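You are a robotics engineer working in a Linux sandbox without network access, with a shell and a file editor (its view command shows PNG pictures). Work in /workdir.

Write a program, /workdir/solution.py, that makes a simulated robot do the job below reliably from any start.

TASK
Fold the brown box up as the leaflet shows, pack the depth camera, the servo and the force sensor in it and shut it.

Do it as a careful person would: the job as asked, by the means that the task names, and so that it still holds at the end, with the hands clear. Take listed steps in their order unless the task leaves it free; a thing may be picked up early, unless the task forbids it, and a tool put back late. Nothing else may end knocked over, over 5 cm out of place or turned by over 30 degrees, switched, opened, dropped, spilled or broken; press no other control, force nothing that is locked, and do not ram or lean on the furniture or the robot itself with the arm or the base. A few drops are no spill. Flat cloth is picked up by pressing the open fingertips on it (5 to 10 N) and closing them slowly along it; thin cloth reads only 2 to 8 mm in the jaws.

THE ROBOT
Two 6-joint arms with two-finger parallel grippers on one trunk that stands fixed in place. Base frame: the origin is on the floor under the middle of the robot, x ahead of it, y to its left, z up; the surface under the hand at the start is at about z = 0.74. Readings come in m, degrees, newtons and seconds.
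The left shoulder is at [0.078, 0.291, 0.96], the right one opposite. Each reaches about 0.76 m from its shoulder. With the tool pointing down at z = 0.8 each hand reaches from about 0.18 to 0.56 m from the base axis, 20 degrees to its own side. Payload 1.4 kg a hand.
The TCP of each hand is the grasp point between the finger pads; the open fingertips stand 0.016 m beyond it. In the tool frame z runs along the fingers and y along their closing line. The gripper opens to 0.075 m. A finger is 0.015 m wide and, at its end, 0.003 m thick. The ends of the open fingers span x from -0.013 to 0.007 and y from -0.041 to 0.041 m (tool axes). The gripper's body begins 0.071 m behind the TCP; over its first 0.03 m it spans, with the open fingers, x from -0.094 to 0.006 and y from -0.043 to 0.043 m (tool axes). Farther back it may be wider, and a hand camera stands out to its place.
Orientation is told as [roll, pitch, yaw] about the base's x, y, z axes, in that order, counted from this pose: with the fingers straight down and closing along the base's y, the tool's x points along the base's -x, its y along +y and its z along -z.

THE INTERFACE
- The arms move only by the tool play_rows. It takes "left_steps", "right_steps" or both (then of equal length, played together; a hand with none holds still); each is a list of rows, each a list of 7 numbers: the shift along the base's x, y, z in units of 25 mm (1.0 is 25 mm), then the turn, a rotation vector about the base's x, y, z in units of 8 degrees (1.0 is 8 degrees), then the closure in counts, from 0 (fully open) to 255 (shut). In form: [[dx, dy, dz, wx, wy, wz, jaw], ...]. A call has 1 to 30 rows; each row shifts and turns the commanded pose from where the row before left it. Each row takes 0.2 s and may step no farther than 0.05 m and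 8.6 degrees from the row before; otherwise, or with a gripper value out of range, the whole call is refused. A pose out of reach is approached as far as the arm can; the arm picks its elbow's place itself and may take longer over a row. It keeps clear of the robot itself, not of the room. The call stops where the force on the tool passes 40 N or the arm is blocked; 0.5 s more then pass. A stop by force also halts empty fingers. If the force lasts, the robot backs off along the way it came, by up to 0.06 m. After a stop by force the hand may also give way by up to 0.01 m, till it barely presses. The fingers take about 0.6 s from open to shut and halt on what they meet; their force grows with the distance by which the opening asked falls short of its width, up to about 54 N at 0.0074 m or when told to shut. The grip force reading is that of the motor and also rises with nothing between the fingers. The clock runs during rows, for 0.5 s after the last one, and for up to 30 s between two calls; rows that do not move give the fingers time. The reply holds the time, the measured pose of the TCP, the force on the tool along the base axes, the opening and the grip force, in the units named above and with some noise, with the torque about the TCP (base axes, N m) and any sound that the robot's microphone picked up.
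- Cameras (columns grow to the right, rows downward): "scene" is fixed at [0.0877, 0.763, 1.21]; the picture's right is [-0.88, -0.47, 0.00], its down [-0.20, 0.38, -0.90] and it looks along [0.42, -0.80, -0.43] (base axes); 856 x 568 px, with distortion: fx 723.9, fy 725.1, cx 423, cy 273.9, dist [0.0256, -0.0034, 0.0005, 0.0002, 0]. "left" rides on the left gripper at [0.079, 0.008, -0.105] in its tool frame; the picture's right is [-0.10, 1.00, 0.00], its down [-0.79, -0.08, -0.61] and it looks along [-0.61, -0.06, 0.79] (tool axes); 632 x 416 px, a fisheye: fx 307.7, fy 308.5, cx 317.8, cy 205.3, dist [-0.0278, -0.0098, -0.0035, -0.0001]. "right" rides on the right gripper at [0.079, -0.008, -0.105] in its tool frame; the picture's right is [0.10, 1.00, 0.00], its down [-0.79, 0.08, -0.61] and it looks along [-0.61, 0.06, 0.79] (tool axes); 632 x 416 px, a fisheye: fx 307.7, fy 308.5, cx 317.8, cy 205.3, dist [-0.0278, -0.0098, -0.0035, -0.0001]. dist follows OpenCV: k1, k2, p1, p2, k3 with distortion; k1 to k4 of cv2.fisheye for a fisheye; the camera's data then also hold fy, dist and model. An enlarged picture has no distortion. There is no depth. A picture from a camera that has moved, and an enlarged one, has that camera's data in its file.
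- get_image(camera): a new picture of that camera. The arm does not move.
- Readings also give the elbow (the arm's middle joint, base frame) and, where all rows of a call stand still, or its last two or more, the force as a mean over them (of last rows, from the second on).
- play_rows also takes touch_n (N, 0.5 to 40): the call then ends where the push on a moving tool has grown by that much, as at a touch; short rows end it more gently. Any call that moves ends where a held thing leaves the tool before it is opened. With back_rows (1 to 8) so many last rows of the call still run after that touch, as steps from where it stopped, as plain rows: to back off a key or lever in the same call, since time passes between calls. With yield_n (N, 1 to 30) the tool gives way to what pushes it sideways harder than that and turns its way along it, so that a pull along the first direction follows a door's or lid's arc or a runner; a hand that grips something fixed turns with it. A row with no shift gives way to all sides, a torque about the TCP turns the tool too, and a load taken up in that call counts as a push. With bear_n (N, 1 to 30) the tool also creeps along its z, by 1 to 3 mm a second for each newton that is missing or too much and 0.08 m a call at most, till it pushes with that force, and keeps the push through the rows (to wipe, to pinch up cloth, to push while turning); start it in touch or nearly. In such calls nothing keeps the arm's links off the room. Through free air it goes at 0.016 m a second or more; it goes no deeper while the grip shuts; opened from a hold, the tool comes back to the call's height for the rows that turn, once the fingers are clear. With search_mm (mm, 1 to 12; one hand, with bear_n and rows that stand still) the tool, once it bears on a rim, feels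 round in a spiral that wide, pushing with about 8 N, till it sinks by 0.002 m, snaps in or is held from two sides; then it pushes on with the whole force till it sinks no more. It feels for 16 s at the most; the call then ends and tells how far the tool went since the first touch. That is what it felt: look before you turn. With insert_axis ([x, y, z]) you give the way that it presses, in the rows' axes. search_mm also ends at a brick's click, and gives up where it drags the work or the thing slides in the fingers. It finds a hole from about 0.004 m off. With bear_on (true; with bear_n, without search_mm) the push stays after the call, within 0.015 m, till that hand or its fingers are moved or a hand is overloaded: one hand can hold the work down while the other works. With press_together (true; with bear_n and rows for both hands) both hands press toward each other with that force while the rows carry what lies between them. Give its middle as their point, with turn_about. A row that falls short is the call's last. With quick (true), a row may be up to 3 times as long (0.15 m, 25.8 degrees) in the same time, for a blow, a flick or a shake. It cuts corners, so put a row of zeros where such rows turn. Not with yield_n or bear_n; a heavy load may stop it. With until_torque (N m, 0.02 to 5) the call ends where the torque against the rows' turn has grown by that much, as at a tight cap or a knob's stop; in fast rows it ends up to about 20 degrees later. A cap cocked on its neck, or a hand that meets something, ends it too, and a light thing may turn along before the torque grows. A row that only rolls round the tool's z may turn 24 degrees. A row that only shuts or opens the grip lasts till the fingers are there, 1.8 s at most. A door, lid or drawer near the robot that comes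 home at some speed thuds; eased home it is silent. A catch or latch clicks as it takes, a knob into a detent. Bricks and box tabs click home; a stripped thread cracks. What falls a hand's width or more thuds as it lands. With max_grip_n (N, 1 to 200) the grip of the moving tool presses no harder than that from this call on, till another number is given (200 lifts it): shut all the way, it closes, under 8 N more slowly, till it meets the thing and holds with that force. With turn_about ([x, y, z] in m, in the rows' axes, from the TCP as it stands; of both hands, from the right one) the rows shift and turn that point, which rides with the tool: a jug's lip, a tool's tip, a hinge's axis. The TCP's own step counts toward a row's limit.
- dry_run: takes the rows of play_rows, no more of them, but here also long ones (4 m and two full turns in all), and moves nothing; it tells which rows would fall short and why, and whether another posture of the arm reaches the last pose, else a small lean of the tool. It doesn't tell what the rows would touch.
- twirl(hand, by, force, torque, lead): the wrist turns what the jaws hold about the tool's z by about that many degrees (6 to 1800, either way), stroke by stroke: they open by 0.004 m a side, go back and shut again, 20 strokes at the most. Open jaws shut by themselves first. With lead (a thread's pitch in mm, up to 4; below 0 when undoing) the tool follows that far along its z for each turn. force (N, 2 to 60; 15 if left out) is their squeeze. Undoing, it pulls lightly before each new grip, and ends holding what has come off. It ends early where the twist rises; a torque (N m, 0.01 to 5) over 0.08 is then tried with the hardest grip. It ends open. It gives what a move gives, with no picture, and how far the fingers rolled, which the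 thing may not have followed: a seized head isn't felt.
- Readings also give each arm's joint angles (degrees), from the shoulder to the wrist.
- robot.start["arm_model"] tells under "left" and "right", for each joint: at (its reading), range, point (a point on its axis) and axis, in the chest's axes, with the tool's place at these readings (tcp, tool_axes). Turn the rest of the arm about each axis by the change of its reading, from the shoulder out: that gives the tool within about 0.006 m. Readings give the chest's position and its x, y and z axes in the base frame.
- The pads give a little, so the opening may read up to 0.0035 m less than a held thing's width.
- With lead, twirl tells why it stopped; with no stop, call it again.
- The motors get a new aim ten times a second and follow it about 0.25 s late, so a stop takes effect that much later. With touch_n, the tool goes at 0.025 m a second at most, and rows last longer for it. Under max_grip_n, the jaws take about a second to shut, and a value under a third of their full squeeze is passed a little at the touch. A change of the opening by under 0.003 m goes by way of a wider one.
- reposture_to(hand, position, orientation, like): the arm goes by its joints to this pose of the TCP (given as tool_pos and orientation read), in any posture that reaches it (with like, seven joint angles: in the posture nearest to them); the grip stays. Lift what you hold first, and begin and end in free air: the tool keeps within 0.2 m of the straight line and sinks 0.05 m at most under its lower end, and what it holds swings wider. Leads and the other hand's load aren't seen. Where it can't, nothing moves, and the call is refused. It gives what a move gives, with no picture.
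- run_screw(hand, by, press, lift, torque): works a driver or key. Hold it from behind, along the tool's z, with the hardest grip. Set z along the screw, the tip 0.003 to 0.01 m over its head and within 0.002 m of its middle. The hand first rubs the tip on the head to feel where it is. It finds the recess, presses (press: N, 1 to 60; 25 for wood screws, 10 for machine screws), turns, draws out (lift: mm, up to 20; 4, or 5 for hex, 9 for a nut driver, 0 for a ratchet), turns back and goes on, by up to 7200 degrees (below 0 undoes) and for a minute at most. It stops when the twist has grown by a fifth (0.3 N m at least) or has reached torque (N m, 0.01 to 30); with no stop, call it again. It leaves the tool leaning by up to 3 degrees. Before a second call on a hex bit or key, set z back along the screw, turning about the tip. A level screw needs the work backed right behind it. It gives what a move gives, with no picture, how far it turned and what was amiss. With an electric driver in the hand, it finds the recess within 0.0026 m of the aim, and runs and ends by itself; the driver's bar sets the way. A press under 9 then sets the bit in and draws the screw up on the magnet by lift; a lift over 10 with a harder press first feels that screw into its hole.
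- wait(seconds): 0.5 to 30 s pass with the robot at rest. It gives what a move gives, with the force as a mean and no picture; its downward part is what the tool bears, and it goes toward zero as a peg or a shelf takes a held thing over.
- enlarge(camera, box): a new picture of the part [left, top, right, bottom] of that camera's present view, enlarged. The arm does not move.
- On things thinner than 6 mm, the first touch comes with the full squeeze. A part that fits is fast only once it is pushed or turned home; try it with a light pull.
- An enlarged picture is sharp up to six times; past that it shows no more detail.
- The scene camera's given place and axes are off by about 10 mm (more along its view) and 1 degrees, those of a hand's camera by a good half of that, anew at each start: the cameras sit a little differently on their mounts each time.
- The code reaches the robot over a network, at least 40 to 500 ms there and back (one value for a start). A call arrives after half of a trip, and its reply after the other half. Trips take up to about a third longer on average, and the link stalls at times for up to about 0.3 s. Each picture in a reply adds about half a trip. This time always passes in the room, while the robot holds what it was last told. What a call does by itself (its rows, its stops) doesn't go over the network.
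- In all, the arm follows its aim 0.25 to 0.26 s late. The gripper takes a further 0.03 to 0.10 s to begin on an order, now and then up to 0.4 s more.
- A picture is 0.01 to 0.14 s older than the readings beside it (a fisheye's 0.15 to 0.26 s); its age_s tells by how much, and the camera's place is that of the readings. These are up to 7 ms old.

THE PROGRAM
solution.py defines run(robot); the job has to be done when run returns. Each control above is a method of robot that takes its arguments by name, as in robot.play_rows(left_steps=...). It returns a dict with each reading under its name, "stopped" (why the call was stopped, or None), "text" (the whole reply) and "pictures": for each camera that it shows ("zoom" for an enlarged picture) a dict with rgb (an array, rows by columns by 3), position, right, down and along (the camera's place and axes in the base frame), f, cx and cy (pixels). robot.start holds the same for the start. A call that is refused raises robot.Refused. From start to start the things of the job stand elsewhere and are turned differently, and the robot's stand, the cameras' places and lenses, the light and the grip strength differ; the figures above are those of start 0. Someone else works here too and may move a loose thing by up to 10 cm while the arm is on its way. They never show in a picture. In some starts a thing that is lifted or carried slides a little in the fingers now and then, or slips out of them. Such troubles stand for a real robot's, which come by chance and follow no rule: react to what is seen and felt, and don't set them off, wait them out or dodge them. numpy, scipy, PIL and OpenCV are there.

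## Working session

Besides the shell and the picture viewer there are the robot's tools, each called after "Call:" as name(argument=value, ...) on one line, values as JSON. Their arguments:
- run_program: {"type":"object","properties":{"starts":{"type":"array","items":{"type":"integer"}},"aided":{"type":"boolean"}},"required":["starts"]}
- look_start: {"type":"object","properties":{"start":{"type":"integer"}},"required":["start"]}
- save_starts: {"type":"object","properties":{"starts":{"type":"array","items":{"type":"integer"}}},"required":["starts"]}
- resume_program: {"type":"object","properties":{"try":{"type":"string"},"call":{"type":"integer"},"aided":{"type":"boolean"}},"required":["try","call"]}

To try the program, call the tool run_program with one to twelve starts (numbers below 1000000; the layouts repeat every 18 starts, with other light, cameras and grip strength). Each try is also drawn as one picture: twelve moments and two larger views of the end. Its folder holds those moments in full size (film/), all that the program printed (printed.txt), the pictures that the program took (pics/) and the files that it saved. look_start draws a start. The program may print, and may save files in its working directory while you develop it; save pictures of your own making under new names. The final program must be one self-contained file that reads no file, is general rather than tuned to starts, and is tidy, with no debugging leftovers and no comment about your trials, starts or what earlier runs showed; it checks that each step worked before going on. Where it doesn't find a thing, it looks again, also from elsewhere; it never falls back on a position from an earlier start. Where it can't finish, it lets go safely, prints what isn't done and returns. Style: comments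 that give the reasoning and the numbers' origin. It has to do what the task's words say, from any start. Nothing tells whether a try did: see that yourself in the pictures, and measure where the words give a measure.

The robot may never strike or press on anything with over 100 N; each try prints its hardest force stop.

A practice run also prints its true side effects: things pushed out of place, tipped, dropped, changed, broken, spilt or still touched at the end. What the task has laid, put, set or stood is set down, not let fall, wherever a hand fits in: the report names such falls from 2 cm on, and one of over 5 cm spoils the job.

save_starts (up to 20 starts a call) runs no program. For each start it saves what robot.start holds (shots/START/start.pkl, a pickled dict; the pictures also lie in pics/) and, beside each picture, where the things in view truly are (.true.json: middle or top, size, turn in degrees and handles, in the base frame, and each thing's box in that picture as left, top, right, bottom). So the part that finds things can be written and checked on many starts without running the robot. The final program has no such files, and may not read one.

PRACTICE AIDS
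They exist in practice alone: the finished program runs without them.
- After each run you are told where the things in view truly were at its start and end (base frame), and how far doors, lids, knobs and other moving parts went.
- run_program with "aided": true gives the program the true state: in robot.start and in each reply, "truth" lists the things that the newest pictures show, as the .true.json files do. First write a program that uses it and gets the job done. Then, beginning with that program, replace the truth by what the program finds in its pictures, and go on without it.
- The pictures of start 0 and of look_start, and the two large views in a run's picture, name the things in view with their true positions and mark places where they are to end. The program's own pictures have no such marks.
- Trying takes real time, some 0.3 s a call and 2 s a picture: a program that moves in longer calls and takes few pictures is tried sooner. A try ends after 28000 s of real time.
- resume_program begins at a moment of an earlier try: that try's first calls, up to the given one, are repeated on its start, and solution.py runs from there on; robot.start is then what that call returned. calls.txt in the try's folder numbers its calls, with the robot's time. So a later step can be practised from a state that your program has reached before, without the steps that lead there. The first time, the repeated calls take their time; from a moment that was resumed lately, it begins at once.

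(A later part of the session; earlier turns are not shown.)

```bash
cd /workdir && sed -n 1,330p src/i_job.py
```

```text
# ---------------------------------------------------------------- folding
# A crease that is held bent for some seconds keeps about 0.68 of what it was bent beyond
# 15 degrees. So a panel that is to stay square must be folded to about 150.
LATCHED = {'front': 89.4, 'top': 83, 'inner': 96, ('side', 1): 89, ('side', -1): 89,
           ('front ear', 1): 90, ('front ear', -1): 90}     # the angles that the tabs lock
TUCKED = 167       # degrees from the base: a lid whose flap stands on the front wall gets to 164 only


def ray(degrees):
    return np.array([cosd(degrees), sind(degrees)])


def on_inner(front, rolled, along, off):
    """(out, up) from the front crease: a point off the inner wall's outer face, when that has
    rolled by so many degrees from the front wall's plane."""
    return 45 * ray(front) + 6.7 * ray(front + 0.65 * rolled) + along * ray(front + rolled) + off * ray(front + rolled - 90)


def on_lid(back, lid, along, off):
    """(out, up) from the back crease: a point off the lid's outer face."""
    return 45 * ray(back) + along * ray(back + lid) + off * ray(back + lid - 90)


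def on_flap(back, lid, flap, along, off):
    return on_lid(back, lid, 128, 0) + along * ray(back + lid + flap) + off * ray(back + lid + flap - 90)


def at_lid(box, stance, point, lean, gap=0, force=(0, 0)):
    """An aim for the end of the pad that is nearer the front wall. point and force are (out, up) from the back crease."""
    crease, (camera, pitch) = Crease(box, 'back'), stance
    return tip_aim(crease.point(*point), facing(crease.out, camera, lean, pitch), gap, -crease.out, np.array(force) @ [crease.out, Z])


def carried_by(name):
    """A panel and those that hang on it."""
    return [other for other, panel in PANELS.items() if PANELS[name].index in panel.line]


def stances(arms, pitches=(0, 10, 20, 30, -10, -20)):
    """Options for a hand that works across a crease: its camera to either side, and its lean along the crease."""
    return [(0.25 * abs(pitch) + 3 * (arm.pose()[0][2] > 0.9), arm, (camera, pitch))
            for arm in arms for camera in (1, -1) for pitch in pitches]


class Folder(Packer):
    def bite(self, name, to):
        """Bends a panel toward an angle within one hand: one fingertip pins its parent, the other pad
        holds its edge, and the hand rolls inward. The squeeze draws the fingertip into the crease, where
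        it can't slide. To fold a standing panel right over, it stands farther in, and the jaws do the work."""
        edge = 'inner' if name == 'top' else name
        length = 49.5 if name == 'top' else PANELS[name].length
        flat, over = self.bent(edge) < 13, self.bent(edge) > 40
        start = -3 * flat                  # at first the outer tip is a card's thickness lower

        def inside_by():
            return min(OPEN - 6 - length * cosd(self.bent(edge)), length + 2) if over else 4

        def width():
            return inside_by() + length * cosd(self.bent(edge)) + CARD / 2 * sind(self.bent(edge))

        def press(by):
            return np.interp(by, [20, 45], [22, 16])

        def plan(box, camera, pitch, along, roll):
            crease, low, wide = Crease(box, name), 1.5 + 6 * sind(abs(pitch)), min(OPEN, width() + 9)
            return [tip_aim(crease.point(-inside_by(), up, along), facing(crease.out, camera, -by, pitch), gap, -crease.out, -force * Z)
                    for up, by, gap, force in ((max(25, 12 + length * sind(self.bent(edge))), start, wide, 0),
                                               (low, start, wide, press(0)), (low, roll, wide - 12, press(roll)))]

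        room = 45 if name[0] == 'side' else 18
        # A finger that leans along the crease would reach a flat panel's edge only with its corner.
        options = [(cost + 0.02 * abs(along) + flat * max(0, abs(stance[1]) - 8) + 2.5 * less, arm, (*stance, along, roll))
                   for cost, arm, stance in stances(self.arms) for along in (0, room, -room)
                   for less, roll in enumerate([29] if over else np.minimum([50, 44, 38, 32], to))]
        action, (_, down, _) = self.alone(plan, options, carried_by(name))
        arm, crease, before, roll = action.arm, Crease(self.box, name), self.bent(edge), action.settings[3]
        self.bear(arm, down)
        # The links flex under the press, unseen by the readings: so the roll is counted from the pose as now read.
        landed, pivot = arm.pose()[1], arm.tip(-crease.out)

        def pinning(by, gap, force):
            # The squeeze draws the inner fingertip toward the crease; the arm takes some of that over.
            return arm.boosted(tip_aim(pivot, turn(crease.axis, by - start) @ landed, gap, -crease.out,
                                       -force * (Z + np.interp(by, [start, 8], [0, 0.1]) * crease.out)))

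        def span(by):
            """The opening for a roll: a hard squeeze on a flat panel, else what folds it as far as goes or is wanted."""
            if over:
                fold = 80 + (to - 80) * by / roll
                return (CARD / 2 * (1 + cosd(fold)) + inside_by() * sind(fold)) / sind(fold - by)
            return length - 9 if flat else max(0, 2 + length * cosd(to - roll))

        # The jaws close slowly, or their jolt would stop the call.
        for gap, enough in zip(width() - np.array([1.5, 4.8, 8.1]), (10, 8, 0) if flat else (2, 0)):
            going = self.play({arm: [(arm.told_q, now) for now in np.arange(gap, arm.told_gap, 1.2)[::-1]]}, max_grip_n=200)
            if arm.grip > enough or not going:
                break
        # The roll goes in short calls, so that the press can be kept up between them.
        rolled = start
        for rolls in np.linspace(start, roll, 33)[1:].reshape(8, -1):
            # A panel that has come to be clamped between the pads would lock the hand if that rolled on.
            if arm.gap < 10 or flat and not (going and arm.grip > 1):
                break
            # While friction alone holds the fingertip, the hand must not pull on it; later it must not let the box wander.
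            pivot = np.where(Z + (before + rolled < 18), arm.tip(-crease.out), pivot)
            gaps, grip = [span(by) for by in rolls], 7 if over else 30 if flat else 22
            aims = [pinning(by, max(now, arm.gap - 3) if over else arm.gap, press(by)) for by, now in zip(rolls, gaps)]
            going = self.play({arm: [(q, now) for (q, _), now in zip(self.way(arm, aims), gaps)]}, max_grip_n=grip)
            rolled = rolls[-1]
            if going:
                arm.keep_up(press(rolled))
        if arm.grip > 1 or not flat:
            self.wait(3 if arm.gap > 10 else 6)
        if not flat and 10 < arm.gap < inside_by() * cosd(roll) + length * (0.33 if over else 1):
            self.jaws(arm, span(roll), max_grip_n=16 if over else 35)
            self.wait(4)
        arm.boost, folded = 0, over or not flat and arm.gap < span(roll) + 10
        # Opening drives the lower fingertip into the table, so the press is eased first and the jaws go slowly.
        self.leave(arm, *[pinning(rolled, gap, 7) for gap in (arm.told_gap, *np.arange(arm.gap, length + 23, 7))],
                   *[pinning(rolled * part, OPEN, 0).moved(Z * up) for part, up in ((1, 0.01), (0.5, 0.05), (0, 0.075))])
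        guesses = [('top', 6, 3), ('inner', 12, 10)] if name == 'top' else [(name, min(75, 0.55 * to) if folded else before + 15, 25)]
        # A side that is folded right over levers its ears back against the flat walls.
        guesses += [(ear, self.angle(ear) - 1, 4) for ear in carried_by(name)[1:] if not flat and name != 'top']
        self.look_across(arm, crease.out, guesses)

    def look_across(self, arm, out, guesses):
        """Looks at a panel from beyond its edge and from well inside its crease: in any one view
        it may be seen edge-on, or its edge may move along the line of sight."""
        (p, R), views = arm.pose(), []

        def plan(_, shift, yaw):
            return [Aim(p + shift * MM * out, turn(Z, yaw) @ R, OPEN)]

        for far in (70, -90):
            options = [(abs(far - shift - 88 * out @ turn(Z, yaw) @ R[:, 0]) / 5 + abs(yaw) / 50, arm, (shift, yaw))
                       for shift in (-90, -60, -20, 0, 30, 60) for yaw in (0, 25, -25, 50, -50)]
            self.travel(arm, self.choose(plan, options, busy=self.other_balls(arm, 0.015)).aims(self.box)[0])
            views.append(self.view(arm))
        self.look(arm, guesses, views)

    def holding_spots(self, name):
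        """Where the other hand can pin the blank while one works at the front or at the back."""
        if name == 'front':
            return [('back', 0, 92), ('lid', 0, 140), ('lid', 0, 180), ('lid', 0, 220)]
        if self.tracker.fixed:
            return [('base', u, -35) for u in (0, 45, -45)] + [('top', u, -118) for u in (0, 70, -70)]
        return [('top', u, -116) for u in (0, 70, -70)] + [('inner', u, -150) for u in (70, -70)]

    def push_ear(self, name, to):
        """Sweeps an ear in with a pad. It pushes low, where the side wall doesn't give way."""
        end = name[0].split()[0]
        arm = self.roles()[end == 'back']

        def plan(box, ahead, lean):
            crease = Crease(box, name)
            up, inward = crease.axis * np.sign(crease.axis[2]), unit(crease.up * [1, 1, 0])
            tilt = turn(unit(cross(Z, arm.chain.point[0] - crease.at)), lean)

            def at(angle, clear=0, force=0.0):
                along, push = ray(angle) @ [crease.out, crease.up], ray(angle + 90) @ [crease.out, crease.up]
                R = (tilt @ turn(cross(Z, inward), np.interp(angle, [60, 120], [0, 8]))
                     @ turn(cross(crease.out, inward), ahead) @ facing(cross(-crease.out, Z)))
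                slant = max(0, ahead - angle)          # then the ear's end meets the pad first
                clear = (clear + CARD / 2 + 13 * sind(slant)) / cosd(slant) + 4 * max(0, sind(angle - 90 - ahead))
                point = crease.at + (along * (crease.length - 13) - up * 12 - push * clear - 6 * R[:, 0]) * MM
                aim = tip_aim(point, R, 36 + 0.45 * slant, -inward, push * force)
                # A fingertip that scrapes over the blank would catch in a crease.
                lowest = aim.p[2] + (R[2, 2] * TIP - np.abs(R[2, :2]) @ [0.006, 0.021]) - box.t[0][2]
                return aim.moved(Z * max(0, 9 * MM - lowest))

            beside = at(crease.angle, 13 + 33 * norm(up[:2]))      # the ear's upper edge overhangs
            return [beside.moved(Z * 0.05), beside,
                    *[at(angle, 0, 0.8) for angle in np.linspace(crease.angle, to, 10)[1:]],
                    at(to - 30), at(to - 55, 3), at(to - 55, 3).moved(Z * 0.05)]

        def tight(*stance):
            beside = plan(self.box, *stance)[1]
            return max(0, 5 - hand_distance(beside.p, beside.R, beside.gap, points).min())

        points = self.obstacles()
        action = self.choose(plan, [(0.3 * abs(lean) + 0.05 * abs(ahead - 10) + 3 * tight(ahead, lean), arm, (ahead, lean))
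                                    for ahead in range(-40, 41, 10) for lean in (0, 6, 12, 20, 28, -6)], list(PANELS))
        self.hold_down(action, self.holding_spots(end), 22)
        aims = self.begin(action)
        self.move(arm, aims[1], step=15)
        self.settle(arm, aims[1], 2)
        self.move(arm, *aims[2:-3], step=8)
        self.wait(5)
        self.move(arm, *aims[-3:], step=15)
        self.look(arm, [(name, 75, 33), (('side', name[1]), self.angle(('side', name[1])) - 3, 9)])

    def square_side(self, name):
        """A side that gave way under its ears is pushed a little past upright with a pad."""
        arm = self.roles()[0]

        def plan(box, camera, pitch):
            crease = Crease(box, name)
            along = -35 * np.sign(crease.axis @ box.R[0][:, 1])
            return [tip_aim(crease.point(out, up, along), facing(crease.out, camera, 0, pitch), 50, crease.out)
                    for out, up in ((28, 62), (28, 30), (-2, 30), (20, 32), (20, 65))]

        action = self.choose(plan, stances([arm]), list(PANELS))
        self.hold_down(action, self.holding_spots('front'), 22)
        aims = self.begin(action)
        self.move(arm, *aims[1:3], step=10)
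        self.move(arm, *aims[3:], step=12)
        self.look(arm, [(name, 82, 18)])

    def pin_base(self, action):
        self.hold_down(action, [('base', u, v) for u in (0, 40, -40) for v in (32, 20)], 25)

    def raise_front(self):
        """A leaning finger slides under the inner wall, whose creases were bitten, and lifts both walls."""
        arm = self.roles()[0]

        def plan(box, camera, pitch):
            crease, low = Crease(box, 'front'), 3.5 + 6 * sind(abs(pitch))
            stops = [((115, 35), 0), ((108, low), 0), ((85, low), 0)] + [
                (on_inner(front, rolled, 30, off), force) for front, rolled, off, force in (
                    (8, 22, 6, 1), (18, 26, 3, 1), (32, 32, 1.5, 1), (48, 37, 1.5, 1.3), (64, 41, 1.5, 1.6),
                    (80, 44, 1.5, 2), (60, 30, 1.5, 0), (40, 20, 3, 0))] + [((85, 75), 0), ((75, 115), 0)]
            return [tip_aim(crease.point(*at), facing(crease.out, camera, 35, pitch), OPEN, crease.out, -crease.out * force)
                    for at, force in stops]

        action = self.choose(plan, stances([arm]), list(PANELS))
        self.pin_base(action)
        aims = self.begin(action)
        self.move(arm, aims[1], step=12)
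        self.settle(arm, aims[1])
        self.move(arm, *aims[2:-4], step=6)
        self.wait(4)
        self.move(arm, *aims[-4:], step=12)
        self.look_across(arm, Crease(self.box, 'front').out, [('front', 42, 20), ('inner', self.angle('inner'), 8)])

    def crease_top(self):
        """Of the narrow top's two creases, whichever gives first goes on giving, and that must be
        the first one. So the pads clamp the second, and the hand rolls about the first."""
        arm = self.roles()[0]

        def plan(box, camera, pitch):
            crease = Crease(box, 'front')
            front, wall = crease.angle, crease.angle + self.bent('inner')
            stops = ((front, wall, 72, 36, 0), (front, wall, -3, 36, 0), (front, wall - 10, -3, 0, 0), (38, 85, -3, 0, 5),
                     (38, 120, -3, 0, 5), (42, 97, -3, 0, 0), (42, 92, -3, 30, 0), (42, 90, 72, 40, 0))
            return [tip_aim(crease.point(*45 * ray(front) + along * ray(wall)), facing(crease.out, camera, 90 - wall, pitch),
                            gap, None, force * ray(front - 90) @ [crease.out, Z]) for front, wall, along, gap, force in stops]

        action = self.choose(plan, stances([arm]), list(PANELS))
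        self.hold_down(action, self.holding_spots('front'), 22)
        aims = self.begin(action)
        self.move(arm, aims[1], step=12)
        self.settle(arm, aims[1])
        self.move(arm, aims[2], swing=2, max_grip_n=30)
        self.move(arm, *aims[3:5], step=4, swing=2)
        self.wait(5)
        self.move(arm, *aims[5:], step=12, swing=5)
        self.look_across(arm, Crease(self.box, 'front').out, [('front', 40, 15), ('top', 45, 20), ('inner', 6, 4)])

    def rolled(self):
        """The rolled inner wall is hard to see, but nothing else keeps the front wall upright."""
        return self.angle('front') > 82

    def roll_over(self):
        """The back of the leading finger pushes low on the inner wall, which stands the front wall
        up, till the other finger can hold that from outside. Then it rolls the inner wall over the
        ears and down. A hard, rolling pinch just over the base draws the tabs into their slots."""
        arm = self.roles()[0]

        def plan(box, camera, pitch):
            crease, low = Crease(box, 'front'), 5.5 + 6 * sind(abs(pitch))

            def pad(finger, at, lean, gap, out=0, down=0):
                return tip_aim(crease.point(*at), facing(crease.out, camera, lean, pitch), gap, finger * crease.out,
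                               out * crease.out - down * Z)

            behind = on_inner(crease.angle, self.bent('inner'), 14, 16)
            # This way was worked out on a model of the three creases, to allow for errors of 4 mm.
            stops = [((-20, 90), 0, 34), ((-20, 58), 0, 34), ((-20, 20), 0, 32)] if self.rolled() else [
                ((behind[0] + 3, 100), 43, 41), (behind, 43, 41), ((29, 60), 43, 41, -1.5, 0), ((2, 56), 49, 45, -2.5, 1),
                ((-12, 58), 46, 40, -4, 1), ((-22, 64), 51, 37, -4, 0), ((-24, 53), 31, 41, -3.5, 3),
                ((-26, 44), 19, 33, -0.5, 5), ((-29, 38), 11, 31, 1, 5), ((-27, 20), 0, 32, 2, 3)]
            return [*[pad(-1, *stop) for stop in stops], pad(1, (2.5, low), 0, 27, 0, 2),
                    pad(1, (1.5, low), 7, 0), pad(1, (1.5, low), -2, 0), pad(1, (3, low), 4, 15)]

        action = self.choose(plan, stances([arm]), list(PANELS))
        self.pin_base(action)
        _, behind, *rolling, pinch, draw, loosen = self.begin(action)
        self.move(arm, behind, step=10, max_grip_n=200)
        self.settle(arm, behind, 2)
        self.clicks *= self.rolled()
        for aim in rolling:
            # The robot may take the wall that slips past its fingers for a lost load, and stop.
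            if not self.move(arm, aim, step=2, swing=3) and not self.struck:
                self.move(arm, aim, step=2, swing=3)
            if self.struck or arm.force[2] > 25:
                break
        else:
            for aim in (pinch, draw, loosen, pinch, draw):
                self.move(arm, aim, swing=1.5)
            self.wait(2)
        # Two walls and the ear between them are under 10 mm thick.
        tight = 6 < arm.gap < 11
        here = Aim(*arm.pose(), arm.gap + 26)
        self.leave(arm, here, here.moved(Z * 0.04), here.moved(Z * 0.09))
        guesses = [('front', 80, 25), ('top', 75 if tight else 50, 4), ('inner', 102, 4) if tight else ('inner', 60, 25)]
        guesses += [(name, min(self.angle(name) + 4, 89), 3) for name in list(LATCHED)[3:]]
        self.look_across(arm, Crease(self.box, 'front').out, guesses)
        if self.rolled() and self.clicks < 2:
            self.latch()
        if self.rolled() and self.clicks:
            self.tracker.fix(LATCHED)
            self.look(arm)

    def latch(self):
        """A press on the rolled wall's ridge clicks its tabs home."""
        arm = self.roles()[0]

        def plan(box, camera, pitch):
            crease = Crease(box, 'front')
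            aim = tip_aim(self.ridge(box), facing(crease.out, camera, 0, pitch), 0)
            return [aim.moved(Z * 0.03), aim.pushing(-28 * Z)]

        action = self.choose(plan, stances([arm]), list(PANELS))
        self.pin_base(action)
        press = self.begin(action)[1]
        if not self.rolled():
            return
        arm.pressing = True
```

```bash
cd /workdir && sed -n 331,640p src/i_job.py
```

```text
        self.bear(arm, press.pushing(-14 * Z))
        for force in (22, 28, 28):
            if self.clicks < 2:
                self.move(arm, arm.bearing(press.pushing(-force * Z)))
        self.ease_off(arm)

    @staticmethod
    def ridge(box):
        return box.point('top', [0, -118, 0])

    def raise_back(self):
        """One hand tips the tray up by its front wall, so that the other can get under the lid.
        That one then stays there while the tray is set down again, and pushes the back wall upright."""
        front, back = self.roles()

        def pushing(box, camera, pitch):
            crease = Crease(box, 'back')

            def at(tilt, wall, lid):
                return on_lid(tilt + wall, lid, 60, 5) + 140 * (ray(tilt) - ray(0))

            # Pushed near its crease, the lid stays almost straight, so its wings pass the back ears.
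            stops = [((235, 50), 60, 0), ((170, 38), 60, 0), ((80, 38), 60, 0), (at(25, 12, 15), 60, 0)]
            stops += [(at(tilt, wall, 13), lean, 3 * ray(tilt + wall + 105)) for tilt, wall, lean in (
                (17, 27, 56), (8, 44, 51), (0, 62, 45), (0, 78, 38), (0, 90, 32))]
            stops += [(at(0, 70, 10), 35, 0), (on_lid(40, 5, 60, 12), 50, 0), (on_lid(35, 5, 150, 25), 55, 0)]
            return [tip_aim(crease.point(*point), facing(crease.out, camera, lean, pitch), 0, None,
                            force * np.ones(2) @ [crease.out, Z]) for point, lean, force in stops]

        def tipping(box, camera, pitch):
            crease = Crease(box, 'front')
            grip = tip_aim(self.ridge(box) - Z * 13.5 * MM, facing(crease.out, camera, 0, pitch), 30)
            tipped = [Aim(crease.at + turn(crease.axis, -tilt) @ (grip.p - crease.at), turn(crease.axis, -tilt) @ grip.R, 0,
                          -force * Z, torque=crease.axis * torque) for tilt, force, torque in (
                (0, 4, 0), (12, 4, 0), (25, 4, 0), (17, 8, 0.4), (8, 8, 0.4), (0, 8, 0.4))]
            return [grip.moved(Z * 0.04), grip, *tipped]

        self.park(back)
        tip = self.begin(self.choose(tipping, stances([front]), list(PANELS)))
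        push = self.choose(pushing, stances([back]), list(PANELS)).aims(self.box)
        self.move(front, tip[1], step=12)
        self.jaws(front, 0, max_grip_n=35)
        if not 5 < front.gap < 13:
            raise Trouble('the front wall is not between the fingers')
        self.travel(back, push[0])
        self.settle(back, push[0], 2)
        self.move(front, *tip[2:5], swing=4)
        self.move(back, *push[1:4], step=10)
        for held, pushed in zip(tip[5:], push[4:]):
            self.play({front: self.way(front, [held]), back: self.way(back, [pushed])}, step=6, swing=3)
        self.move(back, *push[7:9], step=6)
        self.wait(4)
        self.move(back, *push[9:], step=10)
        here = Aim(*front.pose(), 25)
        self.move(front, here)
        self.move(front, here.moved(Z * 0.07), step=15)
        self.tracker.guess('back', 45, 15)
        self.look_round()

    def folding_lid(self, box, *stance):
        """Under the lid and over with it, till the lower finger is behind the back wall. That finger would dig in
        if it slid down the wall. So for the last aim, which takes the lid down, the hand turns about it."""
        wall, lid = self.angle('back'), self.angle('lid')
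        lean = max(40, 100 - wall - lid)
        stops = [(on_lid(wall, lid, 150, 30), lean), (on_lid(wall, lid, 60, 14), lean), (on_lid(66, 8, 60, 5), 42, 0, (-2, 1)),
                 (on_lid(78, 10, 60, 5), 38, 0, (-2.5, 0)), (on_lid(90, 12, 60, 5), 32, 0, (-3, -1))]
        stops += [(on_lid(90, lid, 60, off), lean, 71, (out, -3.5)) for lid, off, lean, out in (
            (24, 4, 28, -2), (35, 3, 28, -1.7), (45, 2.5, 28, -1.5), (58, 1.5, 30, -1.3))]
        stops += [((4, 32) + gap * ray(180 - lean), lean, gap, force) for lean, gap, force in (
            (34, 71, (-1, -3.5)), (34, 71, (-3, -3)), (20, 53, (-2.5, -7)))]
        return [at_lid(box, stance, *stop) for stop in stops]

    def tucking(self, box, *stance):
        """Onto the ridge, off it, and out to watch. On the flap's face a fingertip would slide up and push the lid down.
        So the finger's back takes the flap's edge along, and ends as a shoehorn just inside the ridge and just over it."""
        ridge = (self.ridge(box) - Crease(box, 'back').at) @ Crease(box, 'back').out / MM
        stops = [((ridge, 75), -35), ((ridge, 46), -35, 0, (0, -12)), ((ridge - 1, 50), -35), ((-178, 72), -25), ((-178, 90), -25)]
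        lid = (self.angle('back'), self.angle('lid')) if self.angle('back') > 75 else (90, 64)
        for more, clear, under, lean, push in ((0, 12, 8, -4, 0), (0, 4, 8, -4, 0), (15, 4, 11, -8, 3), (30, 3, 12, -13, 3)):
            out, up = on_flap(*lid, self.angle('flap') + more, PANELS['flap'].length, CARD / 2)
            stops.append(((min(out - clear, ridge + 4), max(up - under, 51)), lean, 0, (push, 0)))
        stops += [((ridge + 11, 51), -15, 0, (3, 0)), ((ridge - 12, 57), -15)]
        return [at_lid(box, stance, *stop) for stop in stops]

    def shut(self):
        """One hand holds the tray by its ridge while the other folds the lid over. Then the first tucks the flap in.
        That was creased short of square, so it springs against the front wall and keeps the lid shut."""
        front, back = self.roles()
        fold = self.choose(self.folding_lid, stances([back]), list(PANELS))
        tuck = self.choose(self.tucking, stances([front]), list(PANELS), fold.balls())
        self.park(back)
        self.tracker.guess('back', self.angle('back') - 4, 6)      # it sinks under the lid's weight
        _, hold, *aside, watch = self.begin(tuck)[:5]
        self.bear(front, hold)
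        front.pressing = True
        out, (first, under, *over, holding, backing, lowering) = Crease(self.box, 'back').out, fold.aims(self.box)
        self.travel(back, first)
        self.settle(back, first)
        self.move(back, under, step=15, max_grip_n=200)
        self.move(back, *over, step=4)
        self.tracker.guess('back', 90, 2)
        # The wings must have gone in by now, or the fingertip would have been held back.
        if (back.tip(-out) - over[-1].at)[2] > 10 * MM:
            self.move(back, *[aim.slack() for aim in (*over[-2::-1], under, first)], step=8)
            self.look(front, [('back', 55, 10), ('lid', 20, 12)])
            raise Trouble('the wings did not go in')
        front.pressing = False
        self.move(front, *aside, step=12)
        # The back hand stays over the lid till that is seen to stay down by itself: once it has
        # sprung open, its wings catch on the back ears.
        guesses = [('lid', 64, 8), ('flap', self.angle('flap'), 3)]
        for _ in range(4):
            self.move(back, holding, step=4)
            self.ease_off(front)
            self.move(front, watch, step=12)
            with suppress(Trouble):
                self.look(front, guesses)
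            if self.bent('lid') > 172:
                break
            if self.bent('lid') > TUCKED or self.tuck_flap(tuck, backing, lowering):
                self.press_lid(front, self.flush(self.box, *tuck.settings))
            guesses = [('back', 87, 2), ('lid', 80, 8), ('flap', 62, 4)]
        self.move(back, holding.slack(OPEN).moved(0.05 * (Z + out)), step=8)
        self.look_round()

    def tuck_flap(self, tuck, backing, lowering):
        """The shoehorn stays where it is till the lid is seen to have come down past it."""
        front, back = self.roles()
        before, touch, *sweep, horn, away = tuck.aims(self.box)[5:]
        self.move(front, before, step=8)
        self.settle(front, before)
        self.move(front, touch, step=4)
        self.play({front: self.way(front, [*sweep, horn]), back: self.way(back, [backing])}, step=3)
        for more in (0, 3, 6, 9):
            self.settle(front, horn.moved(Crease(self.box, 'back').out * more * MM), 2)
            self.move(back, lowering, step=2, swing=1.5)
            with suppress(Trouble):
                self.look(front, [('back', 87, 2), ('lid', 82, 6), ('flap', 93, 4)])
            if self.bent('lid') > TUCKED:
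                break
            self.move(back, backing, step=4, swing=4)
        self.move(front, away, step=6)
        self.wait(3)
        return self.bent('lid') > TUCKED

    def flush(self, box, camera, pitch):
        """With one fingertip on the lid and the other on the ridge, the lid goes down just flush."""
        out = Crease(box, 'back').out
        aim = tip_aim(self.ridge(box) + out * 2 * MM, facing(out, camera, 0, pitch), 16, -out)
        return [aim.moved(Z * 0.035), aim.pushing(-14 * Z)]

    def press_lid(self, arm, aims):
        """A lid that resists before it is nearly down isn't forced."""
        self.move(arm, aims[0], step=12)
        self.settle(arm, aims[0], 2)
        arm.pressing = True
        if self.move(arm, aims[1].slack().moved(Z * 7 * MM), step=5, touch_n=12):
            self.bear(arm, aims[1])
            self.wait(6)

    def press_again(self):
        action, aims = self.alone(self.flush, stances(self.roles()[:1]), list(PANELS))
        self.press_lid(action.arm, aims)
        self.wait(20)
        self.look_round()


# ---------------------------------------------------------------- the job
class Job(Folder):
    def __init__(self, robot, start):
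        super().__init__(robot, start)
        self.undone, self.folding, self.lost = 'all', False, False

    def step(self, what, done, act, tries=3):
        """Repeats act, which is told how often it was tried before, till done() holds."""
        self.undone, self.tracker.share, slack = what, Tracker.SHARE, 45
        for tried in range(tries):
            if done() and not self.lost:
                return
            try:
                if self.lost:
                    self.recover()
                    if done():
                        return
                if self.folding and self.angle('back') < 8 and self.off_place() > slack:
                    self.drag()
                    slack = 45
                act(tried)
            except (Trouble, self.robot.Refused) as trouble:
                print(f'{what}: {trouble}; looking again')
                self.lost, slack = True, 15 if isinstance(trouble, OutOfReach) else 45
                # Panels that are seen edge-on show little outline, and would do so again from the same place.
                self.tracker.share = max(0.45, self.tracker.share - 0.15)
        if self.lost:
            self.recover()
        if not done():
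            raise Trouble('it did not work')

    def bend(self, what, name, least, wanted, act, tries):
        """Works on a crease till it keeps the wanted angle, but only once more after it has kept the least that will do."""
        needed = [wanted]

        def attempt(tried):
            before = self.bent(name)
            act(tried)
            needed.append(least if before > least else wanted)

        self.step(what, lambda: self.bent(name) > needed[-1], attempt, tries)

    def let_go(self):
        """Opens the hands that are down at the work, and takes them straight up."""
        for arm in self.arms:
            here = Aim(*arm.pose(), min(OPEN, arm.gap + 25) if arm.gap > 2 else arm.told_gap)
            if here.p[2] < TABLE + 0.09:
                self.leave(arm, here, here.moved(Z * 0.03), here.moved(Z * 0.08))
            arm.pressing, arm.spots = False, None

    def recover(self):
        self.let_go()
        if self.edge is not None:
            self.look_round()
        self.lost = False

    def lay(self, *borne):
        """Clears the work place of things, and lays the box there."""
        self.folding, self.place = False, self.work_place(borne)
        for name in THINGS:
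            self.step(f'set the {name} aside', lambda: name not in self.things or not self.in_the_way(name, self.things[name]),
                      lambda _: self.set_aside(name), 5)
        # The arms can mostly make do with a box that didn't quite get there.
        with suppress(Trouble):
            self.step('lay the box straight', lambda: self.off_place() < 25, lambda _: self.drag(), 4)
        self.folding = True

    def lay_out(self):
        self.step('find the blank', lambda: self.edge is not None, lambda _: self.survey())
        for name in THINGS:
            self.step(f'find the {name}', lambda: name in self.things, lambda _: self.look_round(), 2)
        self.lay()

    def sides(self):
        for name in (('side', 1), ('side', -1)):
            self.bend('fold a side up', name, 76, 81, lambda _: self.bite(name, 151), 14)

    def fold_ears(self, ear, wanted):
        for name in ((ear, 1), (ear, -1)):
            # An ear short of square overhangs its wall's crease, and that wall then jams on it.
            self.bend('fold an ear in', name, 83, wanted, lambda tried: self.push_ear(name, min(153 + 3 * tried, 162)), 6)

    def ears(self):
        self.lay()
        self.fold_ears('back ear', 84.5)
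        self.fold_ears('front ear', 84.5)
        for name in (('side', 1), ('side', -1)):
            self.bend('square a side', name, 60, 78, lambda _: self.square_side(name), 4)

    def front_wall(self):
        self.step('crease the inner wall', lambda: self.bent('inner') > 12.5, lambda _: self.bite('top', 42), 8)
        self.step('raise the front wall', lambda: self.angle('front') > 30, lambda _: self.raise_front())
        self.step("crease the wall's top", lambda: self.angle('top') > 32, lambda _: self.crease_top())

    def inner_wall(self):
        self.step('roll the inner wall over till its tabs click', lambda: self.tracker.fixed, lambda _: self.roll_over(), 5)

    def fold_wing(self, name):
        self.bend('fold a wing in', name, 82, 86, lambda _: self.bite(name, 153 + 8 * (self.angle(name) > 78)), 14)

    def wings(self):
        near = self.roles()[0].side
        self.lay((87 * near, 215), (20, 245), (-20, 245))
        self.fold_wing(('wing', near))
        self.step('fold the flap in', lambda: self.angle('flap') > 48, lambda _: self.bite('flap', 102), 12)
        self.lay()
        self.fold_wing(('wing', -near))

    def back_wall(self):
        self.lost = True                   # the ears are looked at anew, in case they were brushed
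        self.fold_ears('back ear', 83)
        self.step('raise the back wall', lambda: self.angle('back') > 35, lambda _: self.raise_back())

    def contents(self):
        for name in 2 * list(THINGS)[::-1]:        # twice, in case a later thing has pushed an earlier one
            self.step(f'pack the {name}', lambda: self.packed(name),
                      lambda _: self.pack(name) if name in self.things else self.look_round(), 7)

    def lid(self):
        self.bend('shut the lid', 'lid', 173, 175, lambda _: self.press_again() if self.bent('lid') > TUCKED else self.shut(), 5)


def run(robot):
    job = Job(robot, robot.start)
    try:
        for stage in (job.lay_out, job.sides, job.ears, job.front_wall, job.inner_wall, job.wings, job.back_wall,
                      job.contents, job.lid):
            stage()
        print('The box is folded, packed and shut.')
    except (Trouble, robot.Refused) as trouble:
        print(f'Not done: {job.undone} ({trouble}), nor what comes after that.')
    with suppress(Trouble, robot.Refused):
        job.let_go()
        job.park(*job.arms)
```

```bash
cd /workdir; ls v | head -40; ls runs | head -20; find . -iname '*leaf*' | head; ls runs/002*/pics | head -20
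```

```text
a.jpg
a.png
a.txt
b.jpg
b.txt
cal.pkl
f00.png
f01.png
f02.png
f03.png
f04.png
f05.png
f06.png
f07.png
f08.png
f09.png
f10.png
f11.png
f12.png
f13.png
f14.png
f15.png
f16.png
f17.png
f18.png
f19.png
f20.png
f21.png
f22.png
f23.png
leaf.jpg
ortho.png
starts0.jpg
starts1.jpg
002_start2
003_start16
004_start2
005_start6
006_start6
007_start6
008_start6
009_start6
010_start6
011_start10
012_start6
013_start6
014_start6
015_start11
015_start2
015_start6
016_start6
017_start6
018_start6
019_start6
./v/leaf.jpg
000_left.json
000_left.png
000_right.json
000_right.png
000_scene.json
000_scene.png
001_zoom.json
001_zoom.png
002_zoom.json
002_zoom.png
003_zoom.json
003_zoom.png
004_zoom.json
004_zoom.png
005_zoom.json
005_zoom.png
006_zoom.json
006_zoom.png
007_zoom.json
007_zoom.png
```

```bash
cd /workdir && cat dev.py && cat fake.py
```

```text
# ======== development helpers (not part of the final program)
import pickle,zlib,base64,sys,time,traceback
LOG=open('log.txt','w'); TRUTH={}; DEV=dict(clock=0,n=0,job=None)
NAMES={'front wall':'front','wall top':'top','inner wall':'inner','back wall':'back','lid':'lid','lid flap':'flap'}
for _s,_n in ((1,'right'),(-1,'left')):
    for _a,_b in (('side','side'),('front ear','front ear'),('back ear','back ear'),('lid wing','wing')): NAMES[_n+' '+_a]=(_b,_s)
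def _r(x):
    if isinstance(x,(float,np.floating)): return '%g'%round(float(x),1)
    if isinstance(x,(tuple,list,np.ndarray)): return '['+' '.join(_r(y) for y in x)+']'
    return getattr(x,'name',None) or ('f' if callable(x) else str(x))
def log(*a): print('%4d'%DEV['clock'],*[_r(x) for x in a],file=LOG,flush=True)
def tag(n): return n[:2] if isinstance(n,str) else ''.join(w[0] for w in n[0].split())+'+-'[n[1]<0]
def wrap(cls,name):
    def deco(f):
        old=getattr(cls,name); setattr(cls,name,lambda self,*a,**k:f(old,self,*a,**k))
    return deco
def true_angles(): return ' '.join('%s=%.0f'%(tag(n),TRUTH[k]['now']) for k,n in NAMES.items() if k in TRUTH and abs(TRUTH[k]['now']-TRUTH[k].get('was',0))>1.5)
@wrap(Rig,'take')
def _(old,self,reply):
    for t in TRUTH.values(): t['old']=1; t['was']=t.get('now')
    for t in reply.get('truth',[]):
        k=t['name'].replace('brown box ',''); TRUTH[k]=dict(t,old=0,was=TRUTH.get(k,{}).get('now',0))
    if 'clock' not in reply: return reply
    DEV['clock']=reply['clock']; DEV['reply']=reply
    extra=[l[:200] for l in reply.get('text','').split('\n') if l and not l.startswith(('left_','right_','clock','chest','stops so far','stopped in','left joints allow','right joints allow','picture'))]
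    if reply.get('stopped') or (extra and not reply.get('pictures')): log('TEXT',reply.get('stopped'),extra)
    return old(self,reply)
@wrap(Rig,'play')
def _(old,self,ways,*a,**k):
    r=old(self,ways,*a,**k); f=sys._getframe(2)
    while f.f_code.co_name in('move','jaws','<lambda>','_'): f=f.f_back
    log('   .',f.f_code.co_name,*[x for m in ways for x in (m.name[0],self.box.local(m.tip()).round(),m.force.round(),'g',m.gap,round(m.grip))],true_angles()); return r
@wrap(Arm,'resync')
def _(old,self):
    if hasattr(self,'told_p'): log('  resync',self,sys._getframe(2).f_code.co_name,(self.read_p-self.told_p)*1e3,np.degrees(norm(rotvec(self.read_R@self.told_R.T))))
    old(self)
@wrap(Rig,'picture')
def _(old,self,arm):
    reply=self.take(self.robot.get_image(camera=arm.name)); P=reply['pictures'][arm.name]; DEV['n']+=1; P['n']=DEV['n']; return P
@wrap(View,'__init__')
def _(old,self,*a): old(self,*a); self.args=a
@wrap(Tracker,'follow')
def _(old,self,*views):
    view=views[-1]; x,cov=self.x.copy(),self.cov.copy(); ok=old(self,*views); y=self.x if ok else view.last[0]; n=view.args[1]['n']; S=Shape(y[self.BOX])
    pickle.dump(dict(args=view.args,more=[v.args for v in views[:-1]],x=x,cov=cov,truth=TRUTH),open('view%03d.pkl'%n,'wb')); s=''
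    for k,nm in NAMES.items():
        a=S.angle[PANELS[nm].index]; t=TRUTH.get(k); c=self.crease(nm); off=t and not t['old'] and abs(t['now']-a)>3
        if off or np.sqrt(cov[c,c])>.06 or abs(y[c]-x[c])>.04: s+=' %s=%.0f'%(tag(nm),a)+('/%.0f%s'%(t['now'],'?'*t['old']+'!'*bool(off)) if t else '')
    b=TRUTH.get('brown box'); e=np.r_[(y[self.PLACE][:2]-b['centre'][:2])*1e3,(np.degrees(y[self.PLACE][2])-b['yaw']+180)%360-180].round() if b else ''
    log('  look',n,'LR'[view.eye],','.join('%d/%d'%(v.last[2][v.last[3]].sum(),v.last[3].sum()) for v in views)+('' if ok else ' FAIL'),(y[self.PLACE]*[1e3,1e3,57.3]).round(),e,s); return ok
@wrap(Map,'find_thing')
def _(old,self,name):
    p=old(self,name); t=TRUTH.get(name)
    if len(self.views)==1: pickle.dump(dict(args=self.views[0].args,x=DEV['job'].tracker.x,cov=DEV['job'].tracker.cov,truth=TRUTH),open('view%03d.pkl'%self.views[0].args[1]['n'],'wb'))
    log('  thing',DEV['n'],name,'%.2f'%self.score,None if p is None else (p*[1e3,1e3,57.3]).round(),'' if p is None or not t else np.r_[(p[:2]-t['centre'][:2])*1e3,(np.degrees(p[2])-t['yaw']+90)%180-90].round()); return p
@wrap(Worker,'choose')
def _(old,self,plan,*a,**k):
    t=time.process_time(); r=old(self,plan,*a,**k); log('  use',plan.__qualname__.split('.')[1],r.arm,r.settings,self.rated,'%.0fs'%(time.process_time()-t)); return r
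for _n in 'survey drag set_aside pack bite push_ear square_side raise_front crease_top roll_over latch raise_back shut tuck_flap press_again recover'.split():
    @wrap(Job,_n)
    def _(old,self,*a,**k):
        log(old.__name__.upper(),*a); save(self)
        try: return old(self,*a,**k)
        except Exception as e: log('TROUBLE',old.__name__,repr(e),[f.name for f in traceback.extract_tb(e.__traceback__) if f.name not in('_','<lambda>')][1:]); raise
KEEP='casts leaflet edge things place folding clicks'.split()
def save(job):
    T=job.tracker; pickle.dump(dict(stage=DEV['stage'],start=DEV['start'],x=T.x,cov=T.cov,fixed=T.fixed,unhidden={e:np.packbits(m>0,axis=1) for e,m in T.unhidden.items()},job={k:getattr(job,k) for k in KEEP if hasattr(job,k)},truth=TRUTH,arms=[(a.told_gap,a.pressing,a.spots) for a in job.arms],clock=DEV['clock']),open('state_%d.pkl'%DEV['clock'],'wb'))
def experiment(job): pass
def run(robot):
    FIRST='lay_out'
    if STATE:
        D=pickle.loads(zlib.decompress(base64.b64decode(STATE[min(STATE,key=lambda c,t=robot.wait(seconds=.5)['clock']:abs(c+1-t))]))); FIRST=D['stage']; job=Job(robot,D['start']); T=job.tracker
        T.x,T.cov,T.unhidden=D['x'],D['cov'],{e:np.float32(m if m.shape[1]>200 else np.unpackbits(m,axis=1)) for e,m in D['unhidden'].items()}; job.__dict__.update(D['job']); T.fixed=D.get('fixed',LATCHED if job.clicks else {}); TRUTH.update(D['truth'])
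        job.wait(.5)
        for a,d in zip(job.arms,D['arms']): a.told_gap,a.pressing,a.spots=(*d,None)[:3]; a.resync()
        start=D['start']
    else:
        job=Job(robot,robot.start); start=dict(robot.start,pictures={k:{a:b for a,b in P.items() if a!='rgb'} for k,P in robot.start['pictures'].items()})
    DEV['job']=job; names='lay_out sides ears front_wall inner_wall wings back_wall contents lid end'.split()
    try:
        DEV.update(stage=FIRST,start=start)
        if experiment(job): return
        for n in names[names.index(FIRST):]:
            T=job.tracker; log('STAGE',n,float(DEV['clock']))
            DEV.update(stage=n,start=start); save(job)
            if n==LAST: break
            getattr(job,n)()
            if n=='lay_out': log('PLACE',job.place*[1e3,1e3,57.3],'edge',job.edge[0]*100,job.edge[1]*1e3)
        if LAST=='end': job.let_go(); job.park(*job.arms); log('DONE')
    except Exception as e: log('EXC',getattr(job,'undone',''),repr(e),['%s:%d'%(f.name,f.lineno) for f in traceback.extract_tb(e.__traceback__) if f.name not in('_','<lambda>')][-4:])
# kinematic dry test of solution.py (dev build) with stubbed vision and ideal outcomes.  fake.py START...
import sys,pickle,json,glob,os,time,numpy as np
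from scipy.spatial.transform import Rotation as Rot
def layout(s):
    T={}
    for f in glob.glob(f'/workdir/shots/{s}/pics/*.true.json'):
        t=json.load(open(f))
        for x in (t if isinstance(t,list) else t['things']): T[x['name']]=x
    return T
def one(s):
    st=pickle.load(open(f'/workdir/shots/{s}/start.pkl','rb')); T=layout(s)
    os.makedirs(f'/workdir/runs/fk_{s}',exist_ok=True); os.chdir(f'/workdir/runs/fk_{s}'); M={}; exec(compile(open('/workdir/solution.py').read(),'solution.py','exec'),M)
    W=dict(hold=None); M['print']=lambda *a,**k:k and print(*a,**k)
    class R:
        class Refused(Exception): pass
        def __init__(s): s.start=dict(st); s.r=dict(s.start,text='',stopped=None); del s.r['pictures']; s.K={n:M['Chain'](st['arm_model'][n],st['chest position']) for n in('left','right')}
        def wait(s,seconds): s.r['clock']+=seconds+.3; return s.r
        def get_image(s,camera): return dict(pictures=st['pictures'],text='',stopped=None)
        def dry_run(s,**k): return dict(text='')
        def play_rows(s,**k):
            for n in s.K:
                for r in k.get(n+'_steps',[]):
                    r=np.array(r); assert np.linalg.norm(r[:3])<=2 and np.linalg.norm(r[3:6])<=1.075 and 0<=r[6]<=255,r
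                    p,O,q=W.get('c'+n) or (s.r[n+'_tool_pos'],Rot.from_euler('xyz',s.r[n+'_orientation'],degrees=True),np.radians(s.r[n+'_joint angles'])[[0,1,3,4,5,6]])
                    p=p+r[:3]*.025; O=Rot.from_rotvec(r[3:6]*8,degrees=True)*O; A=O.as_matrix()@M['DOWN']; K=s.K[n]; q1=K.solve(p,A,q); gap=max(W.get(n,0),.075*(1-r[6]/255))
                    if K.margin(q1)<0: M['log']('LIMIT',n,None if q1 is None else np.degrees(q1).round())
                    if M['off_trunk'](p,A)<-15: M['log']('TRUNK',n,M['off_trunk'](p,A))
                    q=q if q1 is None else q1; W['c'+n]=p,O,q; tip=min((p+A@[0,k*gap/2,.016] for k in(1,-1)),key=lambda t:t[2]); F=np.zeros(3)
                    if tip[2]<.742:
                        ax,pt=K.forward(q)[2:]; Jc=np.cross(ax,tip-pt).T; C=Jc/M['Arm'].STIFFNESS@Jc.T; F[2]=(.742-tip[2])/C[2,2]
                        if gap>.005: F[:2]=-W.get('F',F*0)[:2]; F[2]-=C[2,:2]@F[:2]/C[2,2]
                        q=q+Jc.T@F/M['Arm'].STIFFNESS; p,A=K.forward(q)[:2]
                    s.r.update({n+'_tool_pos':p,n+'_orientation':Rot.from_matrix(A@M['DOWN']).as_euler('xyz',degrees=True),n+'_finger_gap':gap,n+'_contact_force':F if tip[2]<.76 else np.array([0,0,24]),n+'_joint angles':np.insert(np.degrees(q),2,0)})
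            s.r['clock']+=.8+.2*len(k.get('left_steps') or k['right_steps']); return s.r
    J,Tr=M['Job'],M['Tracker']; pl=lambda t:np.r_[t['centre'][:2],np.radians(t['yaw'])]
    def survey(self):
        self.tracker.x[Tr.PLACE]=b=pl(T['brown box']); self.things={n:pl(T[n]) if n in T else np.array([.4,(-.35,.38,.28)[i],0]) for i,n in enumerate(M['THINGS'])}
        f=f'/workdir/shots/{s}/room.pkl'
        self.leaflet,self.edge=pickle.load(open(f,'rb'))[:2] if os.path.exists(f) else (np.zeros((0,3)),(np.array([1.,0]),b[0]-.2))
        if os.path.exists(f): self.things=pickle.load(open(f,'rb'))[2]
    J.survey=survey; J.view=lambda self,arm:None; Tr.follow=lambda self,*v:True; J.look_round=lambda self:self.park(*self.arms)
    def see_thing(self,view,name,near):
        if W.get('to') is not None and W['hold']: self.things[name]=W['to'](self.box)[[0,1,3]]; W.update(to=None,hold=None,left=0,right=0)
        else: W['hold']=name; W.update(left=M['THINGS'][name][0][1]*.002,right=M['THINGS'][name][0][1]*.002)
    J.see_thing=see_thing
    def after(name,f,pre=None):
        old=getattr(J,name)
        def new(self,*a,**k):
            if pre: pre(self,*a)
            r=old(self,*a,**k); f(self,r,*a); return r
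        setattr(J,name,new)
    after('choose',lambda self,r,plan,*a:W.update(to=r.settings[2]) if 'carry' in plan.__qualname__ else None)
    after('drag',lambda self,r:self.tracker.x.__setitem__(Tr.PLACE,self.place))
    after('push_ear',lambda self,r,n,to:self.tracker.guess(n,89,1))
    after('roll_over',lambda self,r:[self.tracker.guess(n,a,1) for n,a in M['LATCHED'].items()] and self.latch())
    after('latch',lambda self,r:self.tracker.fix(M['LATCHED']))
    after('raise_back',lambda self,r:W.update(left=0,right=0),lambda self:W.update({self.roles()[0].name:.008}))
    after('shut',lambda self,r:self.tracker.guess('lid',90,1))
    oldb=J.bite
    def bite(self,name,to):
        a=self.angle(name)
        try: oldb(self,name,to)
        except M['Trouble'] as e:
            if 'no posture' in str(e): raise
        self.tracker.guess(name,a+22 if a<40 else {'flap':60}.get(name,82 if name[0]=='side' else 90),1)
        if name=='top': self.tracker.guess('inner',0,1)
    J.bite=bite
    old=J.move; J.move=lambda self,arm,*a,**k:(W.update(F=a[-1].force),old(self,arm,*a,**k))[1]
    r=R(); t=time.time(); M['run'](r); L=open('log.txt').read().split('\n')
    print(s,'clock %d cpu %d'%(r.r['clock'],time.time()-t),'LIMIT',sum('LIMIT' in l for l in L),'TRUNK',sum('TRUNK' in l for l in L),'aside',sum('SET_AS' in l for l in L),*[l[:200] for l in L if 'TROUBLE' in l][:1],*[l[:200] for l in L if 'EXC' in l],flush=True)
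for s in sys.argv[1:]: one(s)
```

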